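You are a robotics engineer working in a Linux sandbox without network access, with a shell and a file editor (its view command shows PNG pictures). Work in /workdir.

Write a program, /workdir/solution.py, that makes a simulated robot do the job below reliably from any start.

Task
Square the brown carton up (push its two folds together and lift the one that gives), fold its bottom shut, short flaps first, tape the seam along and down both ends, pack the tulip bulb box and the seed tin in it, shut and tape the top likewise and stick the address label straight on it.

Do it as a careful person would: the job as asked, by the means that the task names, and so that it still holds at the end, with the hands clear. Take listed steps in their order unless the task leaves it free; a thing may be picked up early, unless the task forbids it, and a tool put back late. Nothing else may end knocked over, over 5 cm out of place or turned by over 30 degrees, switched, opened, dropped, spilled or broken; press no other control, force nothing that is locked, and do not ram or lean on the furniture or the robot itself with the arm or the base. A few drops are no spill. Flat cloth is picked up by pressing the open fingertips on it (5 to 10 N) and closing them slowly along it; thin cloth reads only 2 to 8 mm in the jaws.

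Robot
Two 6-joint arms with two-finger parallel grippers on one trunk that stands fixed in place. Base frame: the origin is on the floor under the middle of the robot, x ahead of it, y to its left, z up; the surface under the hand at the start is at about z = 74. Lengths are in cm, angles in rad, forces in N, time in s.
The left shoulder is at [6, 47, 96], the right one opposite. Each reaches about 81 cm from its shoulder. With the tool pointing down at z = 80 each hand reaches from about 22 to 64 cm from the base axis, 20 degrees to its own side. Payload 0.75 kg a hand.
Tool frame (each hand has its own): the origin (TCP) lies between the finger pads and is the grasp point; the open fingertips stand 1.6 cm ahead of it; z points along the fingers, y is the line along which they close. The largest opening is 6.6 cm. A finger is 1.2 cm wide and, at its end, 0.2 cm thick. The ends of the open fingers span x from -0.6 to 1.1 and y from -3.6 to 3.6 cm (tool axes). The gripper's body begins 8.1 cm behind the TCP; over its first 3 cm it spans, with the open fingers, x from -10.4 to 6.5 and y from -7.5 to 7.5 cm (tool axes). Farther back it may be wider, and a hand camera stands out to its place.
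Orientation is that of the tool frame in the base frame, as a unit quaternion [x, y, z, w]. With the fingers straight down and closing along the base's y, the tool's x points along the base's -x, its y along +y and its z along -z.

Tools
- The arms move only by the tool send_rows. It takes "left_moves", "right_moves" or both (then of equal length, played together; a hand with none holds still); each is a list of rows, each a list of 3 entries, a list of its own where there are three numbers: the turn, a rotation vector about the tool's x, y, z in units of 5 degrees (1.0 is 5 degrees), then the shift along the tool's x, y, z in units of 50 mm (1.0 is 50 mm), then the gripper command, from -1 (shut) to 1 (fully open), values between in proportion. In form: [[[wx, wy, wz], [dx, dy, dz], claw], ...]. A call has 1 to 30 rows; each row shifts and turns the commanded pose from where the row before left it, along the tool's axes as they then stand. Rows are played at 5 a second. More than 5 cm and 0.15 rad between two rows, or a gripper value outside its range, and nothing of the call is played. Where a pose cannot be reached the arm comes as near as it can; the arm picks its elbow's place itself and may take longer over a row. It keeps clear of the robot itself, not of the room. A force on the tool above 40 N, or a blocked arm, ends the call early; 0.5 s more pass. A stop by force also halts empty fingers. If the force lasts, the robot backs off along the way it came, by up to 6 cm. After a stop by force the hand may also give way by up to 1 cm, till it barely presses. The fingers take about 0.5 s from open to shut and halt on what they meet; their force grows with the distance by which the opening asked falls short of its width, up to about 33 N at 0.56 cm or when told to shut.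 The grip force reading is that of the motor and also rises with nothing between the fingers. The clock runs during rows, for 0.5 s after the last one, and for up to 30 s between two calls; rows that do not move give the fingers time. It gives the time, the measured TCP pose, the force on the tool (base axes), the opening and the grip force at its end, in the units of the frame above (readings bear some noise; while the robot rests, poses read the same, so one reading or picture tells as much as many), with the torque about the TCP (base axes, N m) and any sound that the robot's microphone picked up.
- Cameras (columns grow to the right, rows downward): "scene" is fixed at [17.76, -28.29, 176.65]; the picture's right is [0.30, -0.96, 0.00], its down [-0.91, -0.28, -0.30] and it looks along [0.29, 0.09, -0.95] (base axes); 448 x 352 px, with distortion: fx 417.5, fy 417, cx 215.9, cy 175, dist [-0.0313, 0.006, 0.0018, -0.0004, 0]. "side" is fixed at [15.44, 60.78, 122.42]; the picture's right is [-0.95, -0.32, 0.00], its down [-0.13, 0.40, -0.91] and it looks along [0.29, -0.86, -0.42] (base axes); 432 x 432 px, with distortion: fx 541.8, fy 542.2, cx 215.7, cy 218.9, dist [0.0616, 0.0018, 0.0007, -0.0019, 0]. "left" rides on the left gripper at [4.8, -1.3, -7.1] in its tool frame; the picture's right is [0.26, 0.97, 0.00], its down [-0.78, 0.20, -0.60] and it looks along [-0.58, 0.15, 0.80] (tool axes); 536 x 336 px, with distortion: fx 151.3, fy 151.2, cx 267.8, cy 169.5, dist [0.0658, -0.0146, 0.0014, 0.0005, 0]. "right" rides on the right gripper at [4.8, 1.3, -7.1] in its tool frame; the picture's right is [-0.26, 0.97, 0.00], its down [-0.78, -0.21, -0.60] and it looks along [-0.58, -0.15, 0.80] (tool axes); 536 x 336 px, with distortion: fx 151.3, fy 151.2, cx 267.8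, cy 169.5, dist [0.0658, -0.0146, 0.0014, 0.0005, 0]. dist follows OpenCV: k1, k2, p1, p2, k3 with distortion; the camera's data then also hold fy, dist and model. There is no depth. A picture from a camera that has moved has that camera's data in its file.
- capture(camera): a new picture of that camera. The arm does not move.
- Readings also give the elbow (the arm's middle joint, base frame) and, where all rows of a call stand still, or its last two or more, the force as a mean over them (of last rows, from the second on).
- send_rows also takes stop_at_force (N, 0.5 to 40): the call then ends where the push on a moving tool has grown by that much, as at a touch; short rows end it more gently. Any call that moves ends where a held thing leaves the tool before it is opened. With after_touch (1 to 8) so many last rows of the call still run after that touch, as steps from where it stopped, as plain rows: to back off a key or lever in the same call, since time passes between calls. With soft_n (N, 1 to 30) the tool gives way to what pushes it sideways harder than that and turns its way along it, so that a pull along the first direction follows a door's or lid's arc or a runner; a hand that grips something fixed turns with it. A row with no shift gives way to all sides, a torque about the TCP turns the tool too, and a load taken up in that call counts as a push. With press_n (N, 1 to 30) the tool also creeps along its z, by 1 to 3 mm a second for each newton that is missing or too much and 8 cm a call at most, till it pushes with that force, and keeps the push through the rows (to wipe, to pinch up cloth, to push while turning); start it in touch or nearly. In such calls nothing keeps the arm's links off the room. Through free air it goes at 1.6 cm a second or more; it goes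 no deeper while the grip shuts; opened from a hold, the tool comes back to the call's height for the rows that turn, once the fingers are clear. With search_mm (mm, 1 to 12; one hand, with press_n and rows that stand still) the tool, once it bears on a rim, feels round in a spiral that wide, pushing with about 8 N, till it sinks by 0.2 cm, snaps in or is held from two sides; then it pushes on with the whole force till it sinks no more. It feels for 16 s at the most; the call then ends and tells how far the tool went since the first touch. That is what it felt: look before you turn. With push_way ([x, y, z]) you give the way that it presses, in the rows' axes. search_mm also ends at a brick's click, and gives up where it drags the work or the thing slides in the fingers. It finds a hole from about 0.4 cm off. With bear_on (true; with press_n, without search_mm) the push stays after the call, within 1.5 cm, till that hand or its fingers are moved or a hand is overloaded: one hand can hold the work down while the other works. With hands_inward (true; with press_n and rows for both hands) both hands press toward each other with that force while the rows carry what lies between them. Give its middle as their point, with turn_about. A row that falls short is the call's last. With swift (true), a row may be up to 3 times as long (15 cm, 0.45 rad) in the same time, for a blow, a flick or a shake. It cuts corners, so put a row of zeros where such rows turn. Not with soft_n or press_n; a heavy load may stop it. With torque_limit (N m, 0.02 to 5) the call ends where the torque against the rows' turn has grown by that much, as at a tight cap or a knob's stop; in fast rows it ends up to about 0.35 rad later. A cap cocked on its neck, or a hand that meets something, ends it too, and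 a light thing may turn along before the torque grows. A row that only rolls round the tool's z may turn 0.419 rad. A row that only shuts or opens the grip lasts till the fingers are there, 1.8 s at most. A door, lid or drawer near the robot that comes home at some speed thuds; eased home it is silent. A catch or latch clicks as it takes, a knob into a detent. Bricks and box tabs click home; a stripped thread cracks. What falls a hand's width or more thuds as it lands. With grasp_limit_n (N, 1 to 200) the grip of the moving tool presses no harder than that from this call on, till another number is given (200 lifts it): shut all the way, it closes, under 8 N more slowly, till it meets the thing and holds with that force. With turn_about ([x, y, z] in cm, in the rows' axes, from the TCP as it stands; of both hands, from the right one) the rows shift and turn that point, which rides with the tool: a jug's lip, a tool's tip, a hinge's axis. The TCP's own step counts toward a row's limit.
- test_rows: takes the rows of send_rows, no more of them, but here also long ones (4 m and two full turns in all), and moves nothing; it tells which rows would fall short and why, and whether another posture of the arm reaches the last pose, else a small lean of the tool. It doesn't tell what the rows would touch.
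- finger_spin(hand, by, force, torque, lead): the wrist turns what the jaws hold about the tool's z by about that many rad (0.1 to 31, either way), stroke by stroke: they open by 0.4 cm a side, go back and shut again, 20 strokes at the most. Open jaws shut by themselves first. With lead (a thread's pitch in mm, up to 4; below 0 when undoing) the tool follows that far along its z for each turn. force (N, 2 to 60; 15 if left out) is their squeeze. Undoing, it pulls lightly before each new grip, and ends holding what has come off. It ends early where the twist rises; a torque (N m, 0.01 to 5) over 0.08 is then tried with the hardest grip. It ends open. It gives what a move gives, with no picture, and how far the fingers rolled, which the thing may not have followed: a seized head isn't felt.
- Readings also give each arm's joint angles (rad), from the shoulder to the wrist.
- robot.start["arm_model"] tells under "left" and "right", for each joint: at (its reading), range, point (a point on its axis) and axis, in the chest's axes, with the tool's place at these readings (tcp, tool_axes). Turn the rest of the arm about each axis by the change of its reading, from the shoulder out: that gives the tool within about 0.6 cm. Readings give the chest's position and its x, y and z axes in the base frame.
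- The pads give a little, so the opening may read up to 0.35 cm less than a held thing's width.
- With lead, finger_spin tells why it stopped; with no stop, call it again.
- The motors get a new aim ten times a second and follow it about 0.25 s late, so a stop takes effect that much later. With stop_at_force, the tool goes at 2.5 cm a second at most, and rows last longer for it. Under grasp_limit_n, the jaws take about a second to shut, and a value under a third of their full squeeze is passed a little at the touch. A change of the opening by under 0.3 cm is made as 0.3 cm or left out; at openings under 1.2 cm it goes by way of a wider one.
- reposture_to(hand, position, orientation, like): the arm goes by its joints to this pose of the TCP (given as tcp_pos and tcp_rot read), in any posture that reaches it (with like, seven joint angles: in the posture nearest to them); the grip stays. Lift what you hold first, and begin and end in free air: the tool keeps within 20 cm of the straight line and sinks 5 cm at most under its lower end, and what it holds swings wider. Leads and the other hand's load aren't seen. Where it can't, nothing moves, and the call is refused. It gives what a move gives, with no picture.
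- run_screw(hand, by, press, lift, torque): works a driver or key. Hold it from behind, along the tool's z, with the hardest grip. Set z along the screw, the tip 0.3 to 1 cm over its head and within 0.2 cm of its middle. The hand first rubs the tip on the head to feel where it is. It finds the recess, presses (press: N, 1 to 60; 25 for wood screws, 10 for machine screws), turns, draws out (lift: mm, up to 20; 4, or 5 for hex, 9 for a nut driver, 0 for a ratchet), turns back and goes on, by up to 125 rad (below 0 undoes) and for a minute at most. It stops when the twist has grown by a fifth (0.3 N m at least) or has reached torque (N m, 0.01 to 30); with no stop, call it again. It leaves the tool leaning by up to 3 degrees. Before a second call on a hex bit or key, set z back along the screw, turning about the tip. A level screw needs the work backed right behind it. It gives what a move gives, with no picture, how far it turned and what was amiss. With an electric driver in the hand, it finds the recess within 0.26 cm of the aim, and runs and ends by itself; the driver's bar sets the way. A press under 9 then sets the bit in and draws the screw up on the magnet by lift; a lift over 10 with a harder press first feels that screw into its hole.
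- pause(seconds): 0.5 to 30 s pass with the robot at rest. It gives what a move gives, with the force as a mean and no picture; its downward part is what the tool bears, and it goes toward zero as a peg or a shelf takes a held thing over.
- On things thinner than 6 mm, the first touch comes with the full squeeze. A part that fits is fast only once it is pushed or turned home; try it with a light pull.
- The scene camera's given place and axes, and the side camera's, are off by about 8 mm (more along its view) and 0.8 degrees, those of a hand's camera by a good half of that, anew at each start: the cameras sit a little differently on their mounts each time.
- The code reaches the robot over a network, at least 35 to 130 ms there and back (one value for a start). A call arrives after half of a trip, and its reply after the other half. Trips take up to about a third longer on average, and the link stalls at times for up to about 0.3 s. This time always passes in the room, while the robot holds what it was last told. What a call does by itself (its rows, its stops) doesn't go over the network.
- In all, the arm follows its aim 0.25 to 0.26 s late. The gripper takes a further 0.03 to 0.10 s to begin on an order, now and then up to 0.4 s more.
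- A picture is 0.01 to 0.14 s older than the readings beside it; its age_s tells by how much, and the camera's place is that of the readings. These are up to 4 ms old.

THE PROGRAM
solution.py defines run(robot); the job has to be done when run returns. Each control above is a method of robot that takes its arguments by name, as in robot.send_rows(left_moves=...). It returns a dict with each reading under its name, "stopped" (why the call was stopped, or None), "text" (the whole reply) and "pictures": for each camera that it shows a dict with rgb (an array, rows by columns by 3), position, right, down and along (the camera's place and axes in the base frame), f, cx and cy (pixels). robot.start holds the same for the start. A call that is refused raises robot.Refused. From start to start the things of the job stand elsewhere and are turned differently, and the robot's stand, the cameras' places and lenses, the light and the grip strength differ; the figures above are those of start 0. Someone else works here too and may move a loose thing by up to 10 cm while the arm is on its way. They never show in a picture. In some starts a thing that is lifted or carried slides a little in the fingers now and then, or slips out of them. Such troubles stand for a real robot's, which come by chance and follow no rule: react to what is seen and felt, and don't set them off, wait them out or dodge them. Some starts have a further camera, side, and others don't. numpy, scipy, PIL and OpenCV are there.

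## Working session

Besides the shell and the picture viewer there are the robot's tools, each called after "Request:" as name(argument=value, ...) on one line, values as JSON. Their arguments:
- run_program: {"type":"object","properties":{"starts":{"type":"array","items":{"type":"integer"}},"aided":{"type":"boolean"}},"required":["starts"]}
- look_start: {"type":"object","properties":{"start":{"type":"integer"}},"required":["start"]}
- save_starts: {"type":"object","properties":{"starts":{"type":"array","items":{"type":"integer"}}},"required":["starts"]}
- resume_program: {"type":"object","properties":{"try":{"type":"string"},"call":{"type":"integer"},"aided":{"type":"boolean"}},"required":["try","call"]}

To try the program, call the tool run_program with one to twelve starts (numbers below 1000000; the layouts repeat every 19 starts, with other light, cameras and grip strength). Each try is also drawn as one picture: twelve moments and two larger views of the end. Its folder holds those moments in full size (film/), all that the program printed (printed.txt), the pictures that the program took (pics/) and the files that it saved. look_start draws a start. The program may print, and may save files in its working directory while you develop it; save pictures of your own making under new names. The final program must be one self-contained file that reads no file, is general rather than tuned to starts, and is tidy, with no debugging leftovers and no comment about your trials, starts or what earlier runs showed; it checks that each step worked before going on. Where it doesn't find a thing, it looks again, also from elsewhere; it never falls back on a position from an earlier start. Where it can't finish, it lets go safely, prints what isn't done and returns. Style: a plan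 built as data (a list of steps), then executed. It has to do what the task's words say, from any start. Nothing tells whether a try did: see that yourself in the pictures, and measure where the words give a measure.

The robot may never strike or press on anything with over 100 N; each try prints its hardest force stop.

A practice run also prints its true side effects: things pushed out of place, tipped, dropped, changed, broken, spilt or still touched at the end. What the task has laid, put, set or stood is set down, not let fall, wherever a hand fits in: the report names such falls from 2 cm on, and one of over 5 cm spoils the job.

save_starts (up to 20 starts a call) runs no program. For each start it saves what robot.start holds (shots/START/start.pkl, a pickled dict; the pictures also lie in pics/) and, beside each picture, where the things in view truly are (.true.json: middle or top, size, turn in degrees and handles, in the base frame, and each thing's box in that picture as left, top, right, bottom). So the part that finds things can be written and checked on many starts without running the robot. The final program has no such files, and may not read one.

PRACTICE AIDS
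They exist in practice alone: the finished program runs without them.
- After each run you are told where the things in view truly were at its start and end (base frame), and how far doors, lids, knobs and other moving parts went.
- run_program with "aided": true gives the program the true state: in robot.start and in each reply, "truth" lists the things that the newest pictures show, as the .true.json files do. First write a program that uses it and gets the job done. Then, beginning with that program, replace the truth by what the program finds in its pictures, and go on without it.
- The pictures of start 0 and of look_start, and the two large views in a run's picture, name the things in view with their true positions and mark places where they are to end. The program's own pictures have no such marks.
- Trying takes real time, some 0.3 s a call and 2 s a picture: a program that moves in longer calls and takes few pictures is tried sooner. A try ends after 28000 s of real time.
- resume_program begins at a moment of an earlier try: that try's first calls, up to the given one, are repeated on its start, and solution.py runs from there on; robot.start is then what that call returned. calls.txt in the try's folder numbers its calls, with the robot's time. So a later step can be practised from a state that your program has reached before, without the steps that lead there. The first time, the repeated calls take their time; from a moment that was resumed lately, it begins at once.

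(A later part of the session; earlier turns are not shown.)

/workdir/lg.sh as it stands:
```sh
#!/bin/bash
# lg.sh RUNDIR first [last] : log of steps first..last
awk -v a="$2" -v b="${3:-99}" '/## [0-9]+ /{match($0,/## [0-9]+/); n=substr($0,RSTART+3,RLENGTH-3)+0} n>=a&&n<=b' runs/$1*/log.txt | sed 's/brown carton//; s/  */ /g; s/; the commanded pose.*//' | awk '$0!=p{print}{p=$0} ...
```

Request:
run_program(starts=[172,174,176,178,180,183,185,187,189,192,198,222], aided=true)

```text
start 172: the program ran to its end; ended at 1173 s after 735 calls; force stops 0; side effects: none; picture: runs/137_start172/film.png
truly, at the start (base frame, cm): tulip bulb box middle [40.5, -3.3, 77.5], turned -2.0 degrees; brown carton inside top [40.5, -22.0, 81.8], turned -90.0 degrees; seed tin middle [47.4, 8.4, 77.7], turned -31.0 degrees; address label middle [59.0, 1.5, 81.5], turned -90.0 degrees; brown carton left bottom flap middle [36.5, -19.0, 74.8], turned to 0.0 degrees (shut 90.0, open 0.0); brown carton front bottom flap middle [36.1, -22.0, 74.2], turned to 0.0 degrees (shut 90.0, open 0.0); brown carton left wall middle [45.0, -19.0, 74.8], turned to 2.0 degrees (shut 90.0, open 0.0); brown carton back bottom flap middle [36.1, -37.0, 75.1], turned to 0.0 degrees (shut 90.0, open 0.0); brown carton back wall middle [45.0, -37.0, 75.1], turned to 178.0 degrees (shut 90.0, open 0.0); brown carton left top flap middle [53.5, -19.0, 74.8], turned to 0.0 degrees (shut 90.0, open 0.0); brown carton front top flap middle [53.9, -22.0, 74.2], turned to 0.0 degrees (shut 90.0, open 0.0); brown carton back top flap middle [53.9, -37.0, 75.1], turned to 0.0 degrees (shut 90.0, open 0.0); label feeder middle [61.6, 1.5, 77.7], turned -90.0 degrees
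truly, at the end (base frame, cm): brown carton middle [51.4, -13.9, 79.2], turned -63.0 degrees; tulip bulb box middle [44.9, -17.2, 78.0], turned 30.0 degrees; brown carton inside top [44.6, -17.5, 74.8], turned -63.0 degrees; seed tin middle [40.7, -12.9, 78.5], turned -103.0 degrees; address label middle [47.3, -15.8, 84.5], turned -153.0 degrees
truly, parts that move: brown carton left bottom flap turns from 90 (shut) to 0 (open) degrees: 0 at the start, 0 to 105.2 on the way, 89.7 at the end; brown carton front bottom flap turns from 90 (shut) to 0 (open) degrees: 0 at the start, -2.5 to 90.3 on the way, 90 at the end; brown carton left wall turns from 90 (shut) to 0 (open) degrees: 2 at the start, 2 to 135 on the way, 88.7 at the end; brown carton back bottom flap turns from 90 (shut) to 0 (open) degrees: 0 at the start, -7.3 to 90.6 on the way, 90 at the end; brown carton back wall turns from 90 (shut) to 0 (open) degrees: 178 at the start, 45 to 178 on the way, 91.3 at the end; brown carton left top flap turns from 90 (shut) to 0 (open) degrees: 0 at the start, -1.4 to 96.9 on the way, 89.9 at the end; brown carton front top flap turns from 90 (shut) to 0 (open) degrees: 0 at the start, 0 to 90.6 on the way, 90.2 at the end; brown carton back top flap turns from 90 (shut) to 0 (open) degrees: 0 at the start, -1.2 to 90.3 on the way, 90.2 at the end
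Trouble with 'fold the bottom's far long flap': the far flap did not fold

start 174: the program ran to its end; ended at 1268 s after 791 calls; force stops 0; side effects: none; picture: runs/137_start174/film.png
truly, at the start (base frame, cm): tulip bulb box middle [36.4, 3.7, 77.5], turned 53.0 degrees; brown carton inside top [44.4, -15.0, 81.8], turned -101.0 degrees; seed tin middle [31.9, 22.2, 77.7], turned -168.0 degrees; address label middle [52.2, 4.2, 81.5], turned -99.0 degrees; label feeder middle [54.7, 3.8, 77.7], turned -99.0 degrees; brown carton left bottom flap middle [41.0, -11.3, 74.8], turned to 0.0 degrees (shut 90.0, open 0.0); brown carton front bottom flap middle [40.0, -14.1, 74.2], turned to 0.0 degrees (shut 90.0, open 0.0); brown carton back bottom flap middle [37.1, -28.8, 75.1], turned to 0.0 degrees (shut 90.0, open 0.0); brown carton left wall middle [49.3, -12.9, 74.8], turned to 2.0 degrees (shut 90.0, open 0.0); brown carton right bottom flap middle [36.9, -31.9, 74.4], turned to -0.0 degrees (shut 90.0, open 0.0); brown carton back wall middle [45.8, -30.6, 75.1], turned to 178.0 degrees (shut 90.0, open 0.0); brown carton left top flap middle [57.7, -14.6, 74.8], turned to 0.0 degrees (shut 90.0, open 0.0); brown carton front top flap middle [57.5, -17.6, 74.2], turned to 0.0 degrees (shut 90.0, open 0.0); brown carton back top flap middle [54.5, -32.3, 75.1], turned to 0.0 degrees (shut 90.0, open 0.0)
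truly, at the end (base frame, cm): brown carton middle [46.2, -6.9, 79.2], turned -63.0 degrees; tulip bulb box middle [39.3, -10.5, 78.0], turned 22.0 degrees; brown carton inside top [39.4, -10.4, 74.8], turned -63.0 degrees; seed tin middle [38.4, -4.5, 78.5], turned -57.0 degrees; address label middle [42.6, -8.8, 84.5], turned -152.0 degrees; red tape gun middle [44.0, -51.4, 76.9], turned 15.0 degrees
truly, parts that move: brown carton left bottom flap turns from 90 (shut) to 0 (open) degrees: 0 at the start, 0 to 97.6 on the way, 89.7 at the end; brown carton front bottom flap turns from 90 (shut) to 0 (open) degrees: 0 at the start, 0 to 90.3 on the way, 90 at the end; brown carton back bottom flap turns from 90 (shut) to 0 (open) degrees: 0 at the start, -6.7 to 90.4 on the way, 90 at the end; brown carton left wall turns from 90 (shut) to 0 (open) degrees: 2 at the start, 2 to 135 on the way, 88.5 at the end; brown carton right bottom flap turns from 90 (shut) to 0 (open) degrees: -0 at the start, -0 to 126.9 on the way, 89.7 at the end; brown carton back wall turns from 90 (shut) to 0 (open) degrees: 178 at the start, 45 to 178 on the way, 91.5 at the end; brown carton left top flap turns from 90 (shut) to 0 (open) degrees: 0 at the start, -2.2 to 96.5 on the way, 90 at the end; brown carton front top flap turns from 90 (shut) to 0 (open) degrees: 0 at the start, -0.9 to 90.6 on the way, 90.3 at the end
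Trouble with 'slide the flat carton to where there is room': the flat carton did not come along
Trouble with 'tape the bottom': stopped in row 7 (right hand): the held thing left the tool; the commanded pose is now the measured one

start 176: the program ran to its end; ended at 1097 s after 699 calls; force stops 0; side effects: none; picture: runs/137_start176/film.png
truly, at the start (base frame, cm): brown carton middle [38.9, -20.7, 74.2], turned -83.0 degrees; tulip bulb box middle [37.7, 1.1, 77.5], turned -22.0 degrees; brown carton inside top [34.4, -21.3, 81.8], turned -83.0 degrees; seed tin middle [34.9, 12.7, 77.7], turned 31.0 degrees; address label middle [59.1, 3.6, 81.5], turned -65.0 degrees; brown carton left wall middle [38.5, -17.8, 74.8], turned to 2.0 degrees (shut 90.0, open 0.0); brown carton back wall middle [40.6, -35.6, 75.1], turned to 178.0 degrees (shut 90.0, open 0.0); brown carton back bottom flap middle [31.8, -36.7, 75.1], turned to 0.0 degrees (shut 90.0, open 0.0); brown carton left bottom flap middle [30.1, -18.7, 74.8], turned to 0.0 degrees (shut 90.0, open 0.0); brown carton right wall middle [41.0, -38.6, 74.4], turned to 2.0 degrees (shut 90.0, open 0.0); brown carton left top flap middle [47.0, -16.8, 74.8], turned to 0.0 degrees (shut 90.0, open 0.0); brown carton right bottom flap middle [32.5, -39.6, 74.4], turned to -0.0 degrees (shut 90.0, open 0.0); brown carton back top flap middle [49.5, -34.6, 75.1], turned to 0.0 degrees (shut 90.0, open 0.0); label feeder middle [61.5, 4.7, 77.7], turned -65.0 degrees; brown carton right top flap middle [49.4, -37.6, 74.4], turned to -0.0 degrees (shut 90.0, open 0.0); brown carton front bottom flap middle [30.1, -21.8, 74.2], turned to 0.0 degrees (shut 90.0, open 0.0)
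truly, at the end (base frame, cm): brown carton middle [49.0, -17.6, 79.2], turned -68.0 degrees; tulip bulb box middle [42.1, -20.4, 77.9], turned 22.0 degrees; brown carton inside top [41.9, -20.5, 74.8], turned -68.0 degrees; seed tin middle [41.3, -14.5, 78.5], turned -174.0 degrees; address label middle [44.9, -18.9, 84.5], turned -158.0 degrees; red tape gun middle [42.1, -55.9, 76.9], turned 11.0 degrees
truly, parts that move: brown carton left wall turns from 90 (shut) to 0 (open) degrees: 2 at the start, 2 to 135 on the way, 88.7 at the end; brown carton back wall turns from 90 (shut) to 0 (open) degrees: 178 at the start, 45 to 178 on the way, 91.3 at the end; brown carton back bottom flap turns from 90 (shut) to 0 (open) degrees: 0 at the start, -6.9 to 90.6 on the way, 90 at the end; brown carton left bottom flap turns from 90 (shut) to 0 (open) degrees: 0 at the start, 0 to 92.6 on the way, 89.7 at the end; brown carton right wall turns from 90 (shut) to 0 (open) degrees: 2 at the start, 2 to 135 on the way, 88.7 at the end; brown carton left top flap turns from 90 (shut) to 0 (open) degrees: 0 at the start, -2.9 to 94.8 on the way, 89.9 at the end; brown carton right bottom flap turns from 90 (shut) to 0 (open) degrees: -0 at the start, -0 to 137 on the way, 89.7 at the end; brown carton back top flap turns from 90 (shut) to 0 (open) degrees: 0 at the start, -1.1 to 90.3 on the way, 90.2 at the end
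Trouble with 'stand the tulip bulb box out of the way': the tulip bulb box has been moved

start 178: the program ran to its end; ended at 1016 s after 641 calls; force stops 0; side effects: none; picture: runs/137_start178/film.png
truly, at the start (base frame, cm): brown carton middle [35.8, -10.6, 74.2], turned -88.0 degrees; tulip bulb box middle [29.3, 10.2, 77.5], turned 1.0 degrees; brown carton inside top [31.4, -10.7, 81.8], turned -88.0 degrees; seed tin middle [27.2, 18.5, 77.7], turned -98.0 degrees; address label middle [48.2, 11.5, 81.5], turned -112.0 degrees; brown carton left wall middle [35.7, -7.6, 74.8], turned to 2.0 degrees (shut 90.0, open 0.0); brown carton left bottom flap middle [27.2, -7.9, 74.8], turned to 0.0 degrees (shut 90.0, open 0.0); brown carton front bottom flap middle [26.9, -10.9, 74.2], turned to 0.0 degrees (shut 90.0, open 0.0); brown carton left top flap middle [44.2, -7.2, 74.8], turned to 0.0 degrees (shut 90.0, open 0.0); brown carton front top flap middle [44.7, -10.2, 74.2], turned to 0.0 degrees (shut 90.0, open 0.0); brown carton back wall middle [36.4, -25.6, 75.1], turned to 178.0 degrees (shut 90.0, open 0.0); brown carton back bottom flap middle [27.5, -25.9, 75.1], turned to 0.0 degrees (shut 90.0, open 0.0); label feeder middle [50.6, 10.5, 77.7], turned -112.0 degrees; brown carton right wall middle [36.5, -28.6, 74.4], turned to 2.0 degrees (shut 90.0, open 0.0); brown carton back top flap middle [45.3, -25.2, 75.1], turned to 0.0 degrees (shut 90.0, open 0.0); brown carton right bottom flap middle [28.0, -28.9, 74.4], turned to -0.0 degrees (shut 90.0, open 0.0)
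truly, at the end (base frame, cm): brown carton middle [46.3, -6.2, 79.2], turned -62.0 degrees; tulip bulb box middle [39.6, -9.8, 77.8], turned 26.0 degrees; brown carton inside top [39.5, -9.7, 74.8], turned -62.0 degrees; seed tin middle [38.0, -4.2, 78.5], turned 19.0 degrees; address label middle [42.6, -7.9, 84.5], turned -151.0 degrees; red tape gun middle [35.7, -49.3, 76.9], turned 20.0 degrees
truly, parts that move: brown carton left wall turns from 90 (shut) to 0 (open) degrees: 2 at the start, 2 to 135 on the way, 88.4 at the end; brown carton left bottom flap turns from 90 (shut) to 0 (open) degrees: 0 at the start, 0 to 95.2 on the way, 89.7 at the end; brown carton front bottom flap turns from 90 (shut) to 0 (open) degrees: 0 at the start, -1.3 to 90.3 on the way, 90 at the end; brown carton left top flap turns from 90 (shut) to 0 (open) degrees: 0 at the start, -4.5 to 97 on the way, 89.9 at the end; brown carton front top flap turns from 90 (shut) to 0 (open) degrees: 0 at the start, -0.3 to 90.3 on the way, 90.2 at the end; brown carton back wall turns from 90 (shut) to 0 (open) degrees: 178 at the start, 45 to 178 on the way, 91.6 at the end; brown carton back bottom flap turns from 90 (shut) to 0 (open) degrees: 0 at the start, -11.3 to 90.3 on the way, 90 at the end; brown carton right wall turns from 90 (shut) to 0 (open) degrees: 2 at the start, 2 to 135 on the way, 88.4 at the end

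start 180: the program ran to its end; ended at 1028 s after 650 calls; force stops 0; side effects: none; picture: runs/137_start180/film.png
truly, at the start (base frame, cm): brown carton middle [37.6, -13.2, 74.2], turned -85.0 degrees; tulip bulb box middle [34.9, 6.6, 77.5], turned 53.0 degrees; brown carton inside top [33.2, -13.6, 81.8], turned -85.0 degrees; seed tin middle [35.6, 21.8, 77.7], turned -147.0 degrees; address label middle [51.4, 12.9, 81.5], turned -100.0 degrees; label feeder middle [53.9, 12.5, 77.7], turned -100.0 degrees; brown carton left bottom flap middle [28.9, -11.0, 74.8], turned to 0.0 degrees (shut 90.0, open 0.0); brown carton front bottom flap middle [28.8, -14.0, 74.2], turned to 0.0 degrees (shut 90.0, open 0.0); brown carton left wall middle [37.3, -10.2, 74.8], turned to 2.0 degrees (shut 90.0, open 0.0); brown carton back bottom flap middle [30.1, -29.0, 75.1], turned to 0.0 degrees (shut 90.0, open 0.0); brown carton back wall middle [39.0, -28.2, 75.1], turned to 178.0 degrees (shut 90.0, open 0.0); brown carton right bottom flap middle [30.8, -31.9, 74.4], turned to -0.0 degrees (shut 90.0, open 0.0); brown carton left top flap middle [45.8, -9.5, 74.8], turned to 0.0 degrees (shut 90.0, open 0.0); brown carton front top flap middle [46.5, -12.4, 74.2], turned to 0.0 degrees (shut 90.0, open 0.0); brown carton right wall middle [39.2, -31.2, 74.4], turned to 2.0 degrees (shut 90.0, open 0.0); brown carton back top flap middle [47.8, -27.4, 75.1], turned to 0.0 degrees (shut 90.0, open 0.0)
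truly, at the end (base frame, cm): brown carton middle [46.4, -6.4, 79.2], turned -63.0 degrees; tulip bulb box middle [39.9, -10.0, 77.8], turned 25.0 degrees; brown carton inside top [39.6, -9.9, 74.8], turned -63.0 degrees; seed tin middle [38.1, -4.4, 78.5], turned -39.0 degrees; address label middle [42.6, -8.1, 84.5], turned -153.0 degrees; red tape gun middle [47.2, -55.5, 76.9], turned 6.0 degrees
truly, parts that move: brown carton left bottom flap turns from 90 (shut) to 0 (open) degrees: 0 at the start, 0 to 97.4 on the way, 89.7 at the end; brown carton front bottom flap turns from 90 (shut) to 0 (open) degrees: 0 at the start, 0 to 90.3 on the way, 90 at the end; brown carton left wall turns from 90 (shut) to 0 (open) degrees: 2 at the start, 2 to 135 on the way, 88.5 at the end; brown carton back bottom flap turns from 90 (shut) to 0 (open) degrees: 0 at the start, -7.9 to 90.3 on the way, 90 at the end; brown carton back wall turns from 90 (shut) to 0 (open) degrees: 178 at the start, 45 to 178 on the way, 91.5 at the end; brown carton right bottom flap turns from 90 (shut) to 0 (open) degrees: -0 at the start, -0 to 130 on the way, 89.7 at the end; brown carton left top flap turns from 90 (shut) to 0 (open) degrees: 0 at the start, -1.5 to 94.3 on the way, 89.9 at the end; brown carton front top flap turns from 90 (shut) to 0 (open) degrees: 0 at the start, -0.9 to 90.4 on the way, 90.2 at the end
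Trouble with 'pack the tulip bulb box': the tulip bulb box has been moved

start 183: the program ran to its end; ended at 1058 s after 662 calls; force stops 0; side effects: none; picture: runs/137_start183/film.png
truly, at the start (base frame, cm): tulip bulb box middle [26.7, 6.6, 77.5], turned -68.0 degrees; brown carton inside top [41.6, -5.1, 81.8], turned -100.0 degrees; seed tin middle [24.9, 21.4, 77.7], turned -17.0 degrees; address label middle [45.7, 14.2, 81.5], turned -67.0 degrees; brown carton front bottom flap middle [37.2, -4.4, 74.2], turned to 0.0 degrees (shut 90.0, open 0.0); brown carton left bottom flap middle [38.1, -1.5, 74.8], turned to 0.0 degrees (shut 90.0, open 0.0); brown carton back bottom flap middle [34.6, -19.1, 75.1], turned to 0.0 degrees (shut 90.0, open 0.0); brown carton left wall middle [46.5, -2.9, 74.8], turned to 2.0 degrees (shut 90.0, open 0.0); brown carton back wall middle [43.4, -20.7, 75.1], turned to 178.0 degrees (shut 90.0, open 0.0); brown carton left top flap middle [54.8, -4.4, 74.8], turned to 0.0 degrees (shut 90.0, open 0.0); brown carton front top flap middle [54.7, -7.4, 74.2], turned to 0.0 degrees (shut 90.0, open 0.0); label feeder middle [48.0, 15.3, 77.7], turned -67.0 degrees; brown carton back top flap middle [52.2, -22.2, 75.1], turned to 0.0 degrees (shut 90.0, open 0.0)
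truly, at the end (base frame, cm): brown carton middle [42.9, -9.0, 79.2], turned -70.0 degrees; tulip bulb box middle [35.9, -11.7, 77.8], turned 18.0 degrees; brown carton inside top [35.6, -11.6, 74.8], turned -70.0 degrees; seed tin middle [35.3, -5.5, 78.5], turned 60.0 degrees; address label middle [38.8, -10.6, 84.5], turned -160.0 degrees; red tape gun middle [43.2, -58.9, 76.9], turned 17.0 degrees
truly, parts that move: brown carton front bottom flap turns from 90 (shut) to 0 (open) degrees: 0 at the start, 0 to 90.3 on the way, 90 at the end; brown carton left bottom flap turns from 90 (shut) to 0 (open) degrees: 0 at the start, 0 to 98.3 on the way, 89.7 at the end; brown carton back bottom flap turns from 90 (shut) to 0 (open) degrees: 0 at the start, -11.7 to 90.3 on the way, 90 at the end; brown carton left wall turns from 90 (shut) to 0 (open) degrees: 2 at the start, 2 to 135 on the way, 88.4 at the end; brown carton back wall turns from 90 (shut) to 0 (open) degrees: 178 at the start, 45 to 178 on the way, 91.6 at the end; brown carton left top flap turns from 90 (shut) to 0 (open) degrees: 0 at the start, -2.5 to 98.1 on the way, 90 at the end; brown carton front top flap turns from 90 (shut) to 0 (open) degrees: 0 at the start, -0.1 to 90.4 on the way, 90.3 at the end; brown carton back top flap turns from 90 (shut) to 0 (open) degrees: 0 at the start, -2.2 to 90.3 on the way, 90.2 at the end
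Trouble with 'pack the seed tin': stopped in row 5 (left hand): the held thing left the tool; the commanded pose is now the measured one

start 185: the program ran to its end; ended at 1120 s after 729 calls; force stops 0; side effects: none; picture: runs/137_start185/film.png
truly, at the start (base frame, cm): brown carton middle [37.4, -27.1, 74.2], turned -61.0 degrees; tulip bulb box middle [37.4, -5.9, 77.5], turned 174.0 degrees; brown carton inside top [33.4, -29.3, 81.8], turned -61.0 degrees; seed tin middle [35.1, 8.0, 77.7], turned -84.0 degrees; address label middle [53.0, -3.2, 81.5], turned -120.0 degrees; brown carton back wall middle [44.6, -40.3, 75.1], turned to 178.0 degrees (shut 90.0, open 0.0); brown carton right wall middle [46.0, -42.9, 74.4], turned to 2.0 degrees (shut 90.0, open 0.0); brown carton back bottom flap middle [36.8, -44.6, 75.1], turned to 0.0 degrees (shut 90.0, open 0.0); label feeder middle [55.2, -4.5, 77.7], turned -120.0 degrees; brown carton back top flap middle [52.4, -36.0, 75.1], turned to 0.0 degrees (shut 90.0, open 0.0); brown carton right bottom flap middle [38.6, -47.0, 74.4], turned to -0.0 degrees (shut 90.0, open 0.0); brown carton right top flap middle [53.5, -38.8, 74.4], turned to -0.0 degrees (shut 90.0, open 0.0); brown carton left top flap middle [43.4, -20.4, 74.8], turned to 0.0 degrees (shut 90.0, open 0.0); brown carton left wall middle [35.9, -24.5, 74.8], turned to 2.0 degrees (shut 90.0, open 0.0); brown carton front bottom flap middle [29.6, -31.4, 74.2], turned to 0.0 degrees (shut 90.0, open 0.0); brown carton front top flap middle [45.1, -22.9, 74.2], turned to 0.0 degrees (shut 90.0, open 0.0)
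truly, at the end (base frame, cm): brown carton middle [42.2, -8.8, 79.2], turned -67.0 degrees; tulip bulb box middle [34.7, -12.2, 78.0], turned -159.0 degrees; brown carton inside top [35.2, -11.8, 74.8], turned -67.0 degrees; seed tin middle [34.3, -6.1, 78.5], turned 75.0 degrees; address label middle [38.1, -10.6, 84.5], turned -157.0 degrees; red tape gun middle [40.9, -66.6, 76.9], turned 33.0 degrees
truly, parts that move: brown carton back wall turns from 90 (shut) to 0 (open) degrees: 178 at the start, 45 to 178 on the way, 91.5 at the end; brown carton right wall turns from 90 (shut) to 0 (open) degrees: 2 at the start, 2 to 135 on the way, 88.5 at the end; brown carton back bottom flap turns from 90 (shut) to 0 (open) degrees: 0 at the start, -10.9 to 90.5 on the way, 90 at the end; brown carton back top flap turns from 90 (shut) to 0 (open) degrees: 0 at the start, -1.6 to 90.3 on the way, 90.2 at the end; brown carton right bottom flap turns from 90 (shut) to 0 (open) degrees: -0 at the start, -0 to 130.1 on the way, 89.7 at the end; brown carton right top flap turns from 90 (shut) to 0 (open) degrees: -0 at the start, -0 to 128.7 on the way, 90 at the end; brown carton left top flap turns from 90 (shut) to 0 (open) degrees: 0 at the start, -4.7 to 100.3 on the way, 90 at the end; brown carton left wall turns from 90 (shut) to 0 (open) degrees: 2 at the start, 2 to 135 on the way, 88.5 at the end
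Trouble with 'slide the flat carton to where there is room': the flat carton did not come along
Trouble with 'slide the flat carton to where there is room': the flat carton did not come along

start 187: the program ran to its end; ended at 1139 s after 708 calls; force stops 0; side effects: none; picture: runs/137_start187/film.png
truly, at the start (base frame, cm): brown carton middle [45.0, -17.0, 74.2], turned -90.0 degrees; tulip bulb box middle [45.8, 0.5, 77.5], turned 90.0 degrees; brown carton inside top [40.5, -17.0, 81.8], turned -90.0 degrees; seed tin middle [51.2, 18.5, 77.7], turned 121.0 degrees; address label middle [59.0, 6.5, 81.5], turned -90.0 degrees; brown carton back bottom flap middle [36.1, -32.0, 75.1], turned to 0.0 degrees (shut 90.0, open 0.0); brown carton back wall middle [45.0, -32.0, 75.1], turned to 178.0 degrees (shut 90.0, open 0.0); brown carton right bottom flap middle [36.5, -35.0, 74.4], turned to -0.0 degrees (shut 90.0, open 0.0); brown carton right wall middle [45.0, -35.0, 74.4], turned to 2.0 degrees (shut 90.0, open 0.0); brown carton front bottom flap middle [36.1, -17.0, 74.2], turned to 0.0 degrees (shut 90.0, open 0.0); brown carton left bottom flap middle [36.5, -14.0, 74.8], turned to 0.0 degrees (shut 90.0, open 0.0); brown carton left wall middle [45.0, -14.0, 74.8], turned to 2.0 degrees (shut 90.0, open 0.0); brown carton back top flap middle [53.9, -32.0, 75.1], turned to 0.0 degrees (shut 90.0, open 0.0); brown carton right top flap middle [53.5, -35.0, 74.4], turned to -0.0 degrees (shut 90.0, open 0.0); brown carton front top flap middle [53.9, -17.0, 74.2], turned to 0.0 degrees (shut 90.0, open 0.0); brown carton left top flap middle [53.5, -14.0, 74.8], turned to 0.0 degrees (shut 90.0, open 0.0)
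truly, at the end (base frame, cm): tulip bulb box middle [40.1, -13.1, 77.8], turned -174.0 degrees; brown carton inside top [39.9, -13.3, 74.8], turned -83.0 degrees; seed tin middle [40.7, -7.3, 78.5], turned -149.0 degrees; address label middle [43.1, -12.6, 84.5], turned -173.0 degrees
truly, parts that move: brown carton back bottom flap turns from 90 (shut) to 0 (open) degrees: 0 at the start, -7.6 to 90.6 on the way, 90 at the end; brown carton back wall turns from 90 (shut) to 0 (open) degrees: 178 at the start, 45 to 178 on the way, 91.2 at the end; brown carton right bottom flap turns from 90 (shut) to 0 (open) degrees: -0 at the start, -0.1 to 136.3 on the way, 89.7 at the end; brown carton right wall turns from 90 (shut) to 0 (open) degrees: 2 at the start, 2 to 135 on the way, 88.8 at the end; brown carton front bottom flap turns from 90 (shut) to 0 (open) degrees: 0 at the start, 0 to 90.3 on the way, 90 at the end; brown carton left bottom flap turns from 90 (shut) to 0 (open) degrees: 0 at the start, -0.6 to 99.2 on the way, 89.7 at the end; brown carton left wall turns from 90 (shut) to 0 (open) degrees: 2 at the start, 2 to 135 on the way, 88.8 at the end; brown carton back top flap turns from 90 (shut) to 0 (open) degrees: 0 at the start, -1.7 to 90.3 on the way, 90.2 at the end
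Trouble with 'push the folds together and lift one': the fold did not give

start 189: the program ran to its end; ended at 1096 s after 702 calls; force stops 0; side effects: none; picture: runs/137_start189/film.png
truly, at the start (base frame, cm): brown carton middle [45.6, -13.8, 74.2], turned -91.0 degrees; tulip bulb box middle [32.2, 11.3, 77.5], turned 59.0 degrees; brown carton inside top [41.2, -13.7, 81.8], turned -91.0 degrees; seed tin middle [40.0, 24.0, 77.7], turned -132.0 degrees; address label middle [56.7, 6.3, 81.5], turned -70.0 degrees; brown carton left bottom flap middle [37.2, -10.6, 74.8], turned to 0.0 degrees (shut 90.0, open 0.0); brown carton front bottom flap middle [36.7, -13.6, 74.2], turned to 0.0 degrees (shut 90.0, open 0.0); brown carton left wall middle [45.7, -10.8, 74.8], turned to 2.0 degrees (shut 90.0, open 0.0); brown carton back bottom flap middle [36.4, -28.6, 75.1], turned to 0.0 degrees (shut 90.0, open 0.0); label feeder middle [59.2, 7.2, 77.7], turned -70.0 degrees; brown carton right bottom flap middle [36.8, -31.6, 74.4], turned to -0.0 degrees (shut 90.0, open 0.0); brown carton back wall middle [45.3, -28.8, 75.1], turned to 178.0 degrees (shut 90.0, open 0.0); brown carton left top flap middle [54.2, -11.0, 74.8], turned to 0.0 degrees (shut 90.0, open 0.0); brown carton front top flap middle [54.5, -14.0, 74.2], turned to 0.0 degrees (shut 90.0, open 0.0)
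truly, at the end (base frame, cm): brown carton middle [48.4, -12.7, 79.2], turned -73.0 degrees; tulip bulb box middle [41.0, -15.1, 78.0], turned 13.0 degrees; brown carton inside top [41.0, -14.9, 74.8], turned -73.0 degrees; seed tin middle [40.8, -8.9, 78.5], turned -30.0 degrees; address label middle [44.8, -13.8, 84.5], turned -162.0 degrees
truly, parts that move: brown carton left bottom flap turns from 90 (shut) to 0 (open) degrees: 0 at the start, 0 to 96.5 on the way, 89.7 at the end; brown carton front bottom flap turns from 90 (shut) to 0 (open) degrees: 0 at the start, 0 to 90.3 on the way, 90 at the end; brown carton left wall turns from 90 (shut) to 0 (open) degrees: 2 at the start, 2 to 135 on the way, 88.8 at the end; brown carton back bottom flap turns from 90 (shut) to 0 (open) degrees: 0 at the start, -10.7 to 90.4 on the way, 90 at the end; brown carton right bottom flap turns from 90 (shut) to 0 (open) degrees: -0 at the start, -0 to 131.1 on the way, 89.7 at the end; brown carton back wall turns from 90 (shut) to 0 (open) degrees: 178 at the start, 45 to 178 on the way, 91.2 at the end; brown carton left top flap turns from 90 (shut) to 0 (open) degrees: 0 at the start, -3.5 to 96.4 on the way, 89.9 at the end; brown carton front top flap turns from 90 (shut) to 0 (open) degrees: 0 at the start, -0.6 to 90.3 on the way, 90.3 at the end
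Trouble with 'push the folds together and lift one': the fold did not give

start 192: the program ran to its end; ended at 1093 s after 697 calls; force stops 0; side effects: none; picture: runs/137_start192/film.png
truly, at the start (base frame, cm): brown carton middle [38.5, -20.2, 74.2], turned -79.0 degrees; tulip bulb box middle [35.2, -0.4, 77.5], turned 172.0 degrees; brown carton inside top [34.1, -21.0, 81.8], turned -79.0 degrees; seed tin middle [40.1, 13.6, 77.7], turned 23.0 degrees; address label middle [47.0, 0.7, 81.5], turned -97.0 degrees; brown carton back wall middle [41.3, -34.9, 75.1], turned to 178.0 degrees (shut 90.0, open 0.0); brown carton back bottom flap middle [32.5, -36.6, 75.1], turned to 0.0 degrees (shut 90.0, open 0.0); brown carton right wall middle [41.8, -37.9, 74.4], turned to 2.0 degrees (shut 90.0, open 0.0); brown carton right bottom flap middle [33.5, -39.5, 74.4], turned to -0.0 degrees (shut 90.0, open 0.0); brown carton back top flap middle [50.0, -33.3, 75.1], turned to 0.0 degrees (shut 90.0, open 0.0); label feeder middle [49.6, 0.4, 77.7], turned -97.0 degrees; brown carton right top flap middle [50.2, -36.3, 74.4], turned to -0.0 degrees (shut 90.0, open 0.0); brown carton left bottom flap middle [29.6, -18.8, 74.8], turned to 0.0 degrees (shut 90.0, open 0.0); red tape gun middle [39.4, -52.8, 76.9], turned -2.0 degrees; brown carton left wall middle [38.0, -17.2, 74.8], turned to 2.0 degrees (shut 90.0, open 0.0); brown carton front bottom flap middle [29.8, -21.8, 74.2], turned to 0.0 degrees (shut 90.0, open 0.0)
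truly, at the end (base frame, cm): tulip bulb box middle [34.5, -14.7, 77.8], turned -159.0 degrees; brown carton inside top [34.5, -14.4, 74.8], turned -66.0 degrees; seed tin middle [33.4, -9.0, 78.5], turned 142.0 degrees; address label middle [37.5, -12.9, 84.5], turned -156.0 degrees; red tape gun middle [39.4, -52.5, 76.9], turned -2.0 degrees
truly, parts that move: brown carton back wall turns from 90 (shut) to 0 (open) degrees: 178 at the start, 45 to 178 on the way, 91.6 at the end; brown carton back bottom flap turns from 90 (shut) to 0 (open) degrees: 0 at the start, -11.6 to 90.3 on the way, 90 at the end; brown carton right wall turns from 90 (shut) to 0 (open) degrees: 2 at the start, 2 to 135 on the way, 88.4 at the end; brown carton right bottom flap turns from 90 (shut) to 0 (open) degrees: -0 at the start, -0 to 126.4 on the way, 89.7 at the end; brown carton back top flap turns from 90 (shut) to 0 (open) degrees: 0 at the start, -1.9 to 90.3 on the way, 90.2 at the end; brown carton right top flap turns from 90 (shut) to 0 (open) degrees: -0 at the start, -0 to 127 on the way, 89.9 at the end; brown carton left bottom flap turns from 90 (shut) to 0 (open) degrees: 0 at the start, 0 to 94.1 on the way, 89.7 at the end; brown carton left wall turns from 90 (shut) to 0 (open) degrees: 2 at the start, 2 to 135 on the way, 88.4 at the end
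Trouble with 'slide the flat carton to where there is room': the flat carton did not come along

start 198: the program ran to its end; ended at 1066 s after 647 calls; force stops 0; side effects: none; picture: runs/137_start198/film.png
truly, at the start (base frame, cm): brown carton middle [38.8, -20.0, 74.2], turned -81.0 degrees; tulip bulb box middle [27.4, 3.6, 77.5], turned -33.0 degrees; brown carton inside top [34.4, -20.7, 81.8], turned -81.0 degrees; seed tin middle [31.5, 17.3, 77.7], turned -39.0 degrees; address label middle [48.3, 6.1, 81.5], turned -85.0 degrees; brown carton back wall middle [41.1, -34.8, 75.1], turned to 178.0 degrees (shut 90.0, open 0.0); brown carton back top flap middle [49.9, -33.5, 75.1], turned to 0.0 degrees (shut 90.0, open 0.0); label feeder middle [50.9, 6.3, 77.7], turned -85.0 degrees; brown carton right wall middle [41.5, -37.8, 74.4], turned to 2.0 degrees (shut 90.0, open 0.0); brown carton right top flap middle [49.9, -36.5, 74.4], turned to -0.0 degrees (shut 90.0, open 0.0); brown carton back bottom flap middle [32.3, -36.2, 75.1], turned to 0.0 degrees (shut 90.0, open 0.0); brown carton right bottom flap middle [33.1, -39.1, 74.4], turned to -0.0 degrees (shut 90.0, open 0.0); brown carton front top flap middle [47.6, -18.7, 74.2], turned to 0.0 degrees (shut 90.0, open 0.0); brown carton left wall middle [38.4, -17.0, 74.8], turned to 2.0 degrees (shut 90.0, open 0.0); brown carton left top flap middle [46.8, -15.8, 74.8], turned to 0.0 degrees (shut 90.0, open 0.0); brown carton front bottom flap middle [30.1, -21.4, 74.2], turned to 0.0 degrees (shut 90.0, open 0.0)
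truly, at the end (base frame, cm): brown carton middle [43.6, -7.9, 79.2], turned -70.0 degrees; tulip bulb box middle [36.5, -10.6, 77.8], turned 17.0 degrees; brown carton inside top [36.3, -10.4, 74.8], turned -70.0 degrees; seed tin middle [35.6, -5.1, 78.5], turned 65.0 degrees; address label middle [39.6, -9.2, 84.5], turned -160.0 degrees; red tape gun middle [37.4, -54.8, 76.9], turned 1.0 degrees
truly, parts that move: brown carton back wall turns from 90 (shut) to 0 (open) degrees: 178 at the start, 45 to 178 on the way, 91.4 at the end; brown carton back top flap turns from 90 (shut) to 0 (open) degrees: 0 at the start, -0.5 to 90.3 on the way, 90.2 at the end; brown carton right wall turns from 90 (shut) to 0 (open) degrees: 2 at the start, 2 to 135 on the way, 88.6 at the end; brown carton right top flap turns from 90 (shut) to 0 (open) degrees: -0 at the start, -0 to 128.5 on the way, 89.9 at the end; brown carton back bottom flap turns from 90 (shut) to 0 (open) degrees: 0 at the start, -7.3 to 90.3 on the way, 90 at the end; brown carton right bottom flap turns from 90 (shut) to 0 (open) degrees: -0 at the start, -0 to 130.6 on the way, 89.7 at the end; brown carton front top flap turns from 90 (shut) to 0 (open) degrees: 0 at the start, -0.7 to 90.3 on the way, 90.2 at the end; brown carton left wall turns from 90 (shut) to 0 (open) degrees: 2 at the start, 2 to 135 on the way, 88.6 at the end

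start 222: the program ran to its end; ended at 1118 s after 674 calls; force stops 0; side effects: none; picture: runs/137_start222/film.png
truly, at the start (base frame, cm): brown carton middle [30.0, -22.0, 74.2], turned -90.0 degrees; tulip bulb box middle [24.3, -0.1, 77.5], turned -107.0 degrees; brown carton inside top [25.5, -22.0, 81.8], turned -90.0 degrees; seed tin middle [35.9, 10.0, 77.7], turned -171.0 degrees; address label middle [44.0, 1.5, 81.5], turned -90.0 degrees; label feeder middle [46.6, 1.5, 77.7], turned -90.0 degrees; brown carton back top flap middle [38.9, -37.0, 75.1], turned to 0.0 degrees (shut 90.0, open 0.0); brown carton right top flap middle [38.5, -40.0, 74.4], turned to -0.0 degrees (shut 90.0, open 0.0); brown carton back wall middle [30.0, -37.0, 75.1], turned to 178.0 degrees (shut 90.0, open 0.0); brown carton right wall middle [30.0, -40.0, 74.4], turned to 2.0 degrees (shut 90.0, open 0.0); brown carton left top flap middle [38.5, -19.0, 74.8], turned to 0.0 degrees (shut 90.0, open 0.0); brown carton left wall middle [30.0, -19.0, 74.8], turned to 2.0 degrees (shut 90.0, open 0.0); leaflet middle [65.9, -33.5, 87.3], turned -90.0 degrees; brown carton front top flap middle [38.9, -22.0, 74.2], turned to 0.0 degrees (shut 90.0, open 0.0); brown carton left bottom flap middle [21.5, -19.0, 74.8], turned to 0.0 degrees (shut 90.0, open 0.0); brown carton back bottom flap middle [21.1, -37.0, 75.1], turned to 0.0 degrees (shut 90.0, open 0.0)
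truly, at the end (base frame, cm): brown carton middle [38.4, -12.6, 79.2], turned -79.0 degrees; tulip bulb box middle [30.9, -13.8, 77.8], turned 9.0 degrees; brown carton inside top [30.8, -14.0, 74.8], turned -79.0 degrees; seed tin middle [30.9, -8.0, 78.5], turned -75.0 degrees; address label middle [34.4, -13.0, 84.5], turned -168.0 degrees; red tape gun middle [33.5, -60.3, 76.9], turned 14.0 degrees
truly, parts that move: brown carton back top flap turns from 90 (shut) to 0 (open) degrees: 0 at the start, -2.1 to 90.3 on the way, 90.2 at the end; brown carton right top flap turns from 90 (shut) to 0 (open) degrees: -0 at the start, -0 to 136 on the way, 90 at the end; brown carton back wall turns from 90 (shut) to 0 (open) degrees: 178 at the start, 45 to 178 on the way, 90.1 at the end; brown carton right wall turns from 90 (shut) to 0 (open) degrees: 2 at the start, 2 to 135 on the way, 89.9 at the end; brown carton left top flap turns from 90 (shut) to 0 (open) degrees: 0 at the start, -1.5 to 97.1 on the way, 90 at the end; brown carton left wall turns from 90 (shut) to 0 (open) degrees: 2 at the start, 2 to 135 on the way, 89.9 at the end; brown carton front top flap turns from 90 (shut) to 0 (open) degrees: 0 at the start, -0.2 to 90.5 on the way, 90.3 at the end; brown carton left bottom flap turns from 90 (shut) to 0 (open) degrees: 0 at the start, 0 to 95.3 on the way, 89.7 at the end
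```

```bash
cd /workdir; W=170 ./lg.sh 137_start172 9 9; W=150 ./lg.sh 137_start174 12 12 | sed 's/ Mz.*//' | awk '{printf "%s; ", $0}' | sed 's/\] \[[^]]*\] \[[^]]*\]/]/g' | cut -c1-2200; echo; grep -c "az 20" runs/137_*/log.txt runs/136_*/log.txt | grep -v ":2"
```

```text
## 9 fold the bottom's far long flap
 see standing carton (39.5,-12.1,-59) [ 1.5 -2.1 4.2 53. 53. 0.2 0. ] m=0.83 #215 | wall [-0.3 -8.2 -5.2] -0.9
 az -0.3 5.52 5.12 0.0
 l tip [31.7 0.8 93.7] err [-0.02 0.09 -0.07] [0.1 0.1 0.1] F [ 3. -4. -3.] w 0.0
 r tip [ 36.1 -14.1 89.9] err [ 0.31 0.02 -0.32] [-0.2 -0.5 -0.2] F [0. 1. 4.] w 4.75
 leftB=97 leftW=88 rightB=90 c=[ 38.8 -12.6 86.6] yaw=-57 ez=0.00 a=[ 0. 0. -1.]
 az 20 [ 0.18 -0.74 -0.42]
 az 45 [-0.12 1.52 -0.1 ]
 az 70 [-0.15 3.28 0.37]
 az 20 [ 0.26 -2.23 0.04]
 az 45 [ 0.08 -0.59 0.86]
 az 70 [0.03 1.94 1.64]
Trouble with 'fold the bottom's far long flap': the far flap did not fold
## 9 fold the bottom's far long flap
 see standing carton (46.0,-5.4,-46) [ 2.8 -3.1 5.9 80. 80. 0.2 0. ] m=0.78 #276 | wall [-0.4 -8.2 -5.2] -0.5
 l tip [ 21.5 41.8 104.4] err [-0.15 0.17 0.02] [0.3 0. 0.4] F [0. 0. 2.] w 6.6
 r tip [ 32. -15.8 93.6] err [ 0.11 -0.17 -0.1 ] [-0.2 0.1 0.1] F [-0. 0. 1.] w 0.23
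 backB=3 leftB=61 leftW=88 rightB=75 c=[ 38.6 -11.9 87. ] yaw=-60 ez=0.01 a=[-0.02 -0.02 -1. ]
 see standing carton (38.9,-12.1,-61) [ 1.5 -2.9 9.1 80. 80. 0.2 0. ] m=0.85 #288 | wall [-0.3 -8.1 -5.2] -1.2
 az -0.3 5.52 5.21 -0.07
 l tip [31.7 1.1 93.7] err [ 0.14 -0.06 0.12] [-0.3 -0.1 -0.2] F [ 3. -3. -2.] w 0.0
 r tip [ 35.5 -14. 90.1] err [ 0.27 -0.14 -0.43] [-0.3 -0. -0.6] F [1. 0. 3.] w 4.92
 backB=3 leftB=94 leftW=88 rightB=96 c=[ 38.6 -12.2 86.6] yaw=-60 ez=0.00 a=[ 0. 0. -1.]
 az 20 [ 0.02 -0.5 -0.74]
 az 45 [-0.09 -0.02 -0.34]
 az 70 [-0.09 -0.92 -0.51]
 az 90 [-0.05 -0.29 0.13]
 l tip [41.6 -6. 91.6] err [-0.27 -0.05 0.12] [-0.2 1.7 0.5] F [-3. 2. 10.] w 6.6
 r tip [ 39.4 -21. 104.1] err [ 0.41 -0.14 -0. ] [-0.2 -0.3 -0.1] F [ 0. 1. -3.] w 1.65
 backB=90 leftB=90 leftW=88 rightB=90 c=[ 38.4 -12.2 86.6] yaw=-58 ez=0.00 a=[ 0. 0. -1.]
== 10 call 324 t 528
## 12 tape the bottom;  [-14. -0. -5.] 2.17;  [-12.6 0.1 -5. ] 2.17; RIP [-9.9 0.2 -5. ] 2.31;  [-9.9 0.2 -4.5] 2.3; RIP [-9.9 -0. -3.9] 2.3; RIP [-9.9 -0.2 -1.2] 2.3;  [-11.3 -0.2 -0.3] 2.24;  [-11.5 -0.3 2. ] 2.17;  [-9. -0.2 2. ] 2.17; RIP [-9.4 -0. 1.2] 2.17; RIP [-7.1 0.2 1.2] 2.17; RIP [-4.3 0.2 1.2] 2.17; RIP [-1.6 0.2 1.2] 2.17; RIP [1.2 0.3 1.2] 2.17; RIP [3.9 0.3 1.2] 2.17; RIP [6.7 0.3 1.2] 2.17; RIP [9.4 0.4 1.2] 2.17;  [10. 0.4 1.7] 2.17;  [13.6 0.3 2.4] 2.17;  [ 376 ['heard: snap, thud', 'stopped in row 7 (right hand): the held thing left the tool; Trouble with 'tape the bottom': stopped in row 7 (right hand): the held thing left the tool; ## 12 tape the bottom;  [-14. -0. -5.] 2.17;  [-12.6 0.2 -5. ] 2.17; RIP [-9.9 0.2 -5. ] 2.31; RIP [-9.9 0.2 -4.5] 2.3;  [-9.9 0.1 -3.9] 2.3; RIP [-9.9 -0. -1.2] 2.3;  [-11.3 -0.1 -0.3] 2.24;  [-11.5 -0.2 2. ] 2.17;  [-9. -0.1 2. ] 2.17;  [-9.4 -0. 1.2] 2.17;  [-7.1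 0.2 1.2] 2.17; RIP [-6.5 0.2 1.2] 2.17; RIP [-4.3 0.2 1.2] 2.17; RIP [-1.6 0.3 1.2] 2.17; RIP [1.2 0.4 1.2] 2.17; RIP [3.9 0.5 1.2] 2.17; RIP [6.7 0.5 1.2] 2.17; RIP [9.4 0.6 1.2] 2.17;  [10. 0.6 1.7] 2.17;  [13.6 0.5 2.4] 2.24;  [13.8 0.2 0.6] 2.24; RIP [12.1 0.2 0.6] 2.24;  [12.1 0.2 0. ] 2.24; RIP [12.1 0.3 -0.6] 2.24;  [12.1 0.3 -1.2] 2.24;  [12.1 0.2 -1.8] 2.24; RIP [12.1 0.2 -2.4] 2.24;  [11.7 0.2 -3.3] 2.24;  [11.6 0.1 -3.4] 2.24; SNAP [11.5 0.1 -3.6] 2.24; == 13 call 487 t 788; 

runs/137_start172/log.txt:4
runs/136_start173/log.txt:1
runs/136_start181/log.txt:1
```

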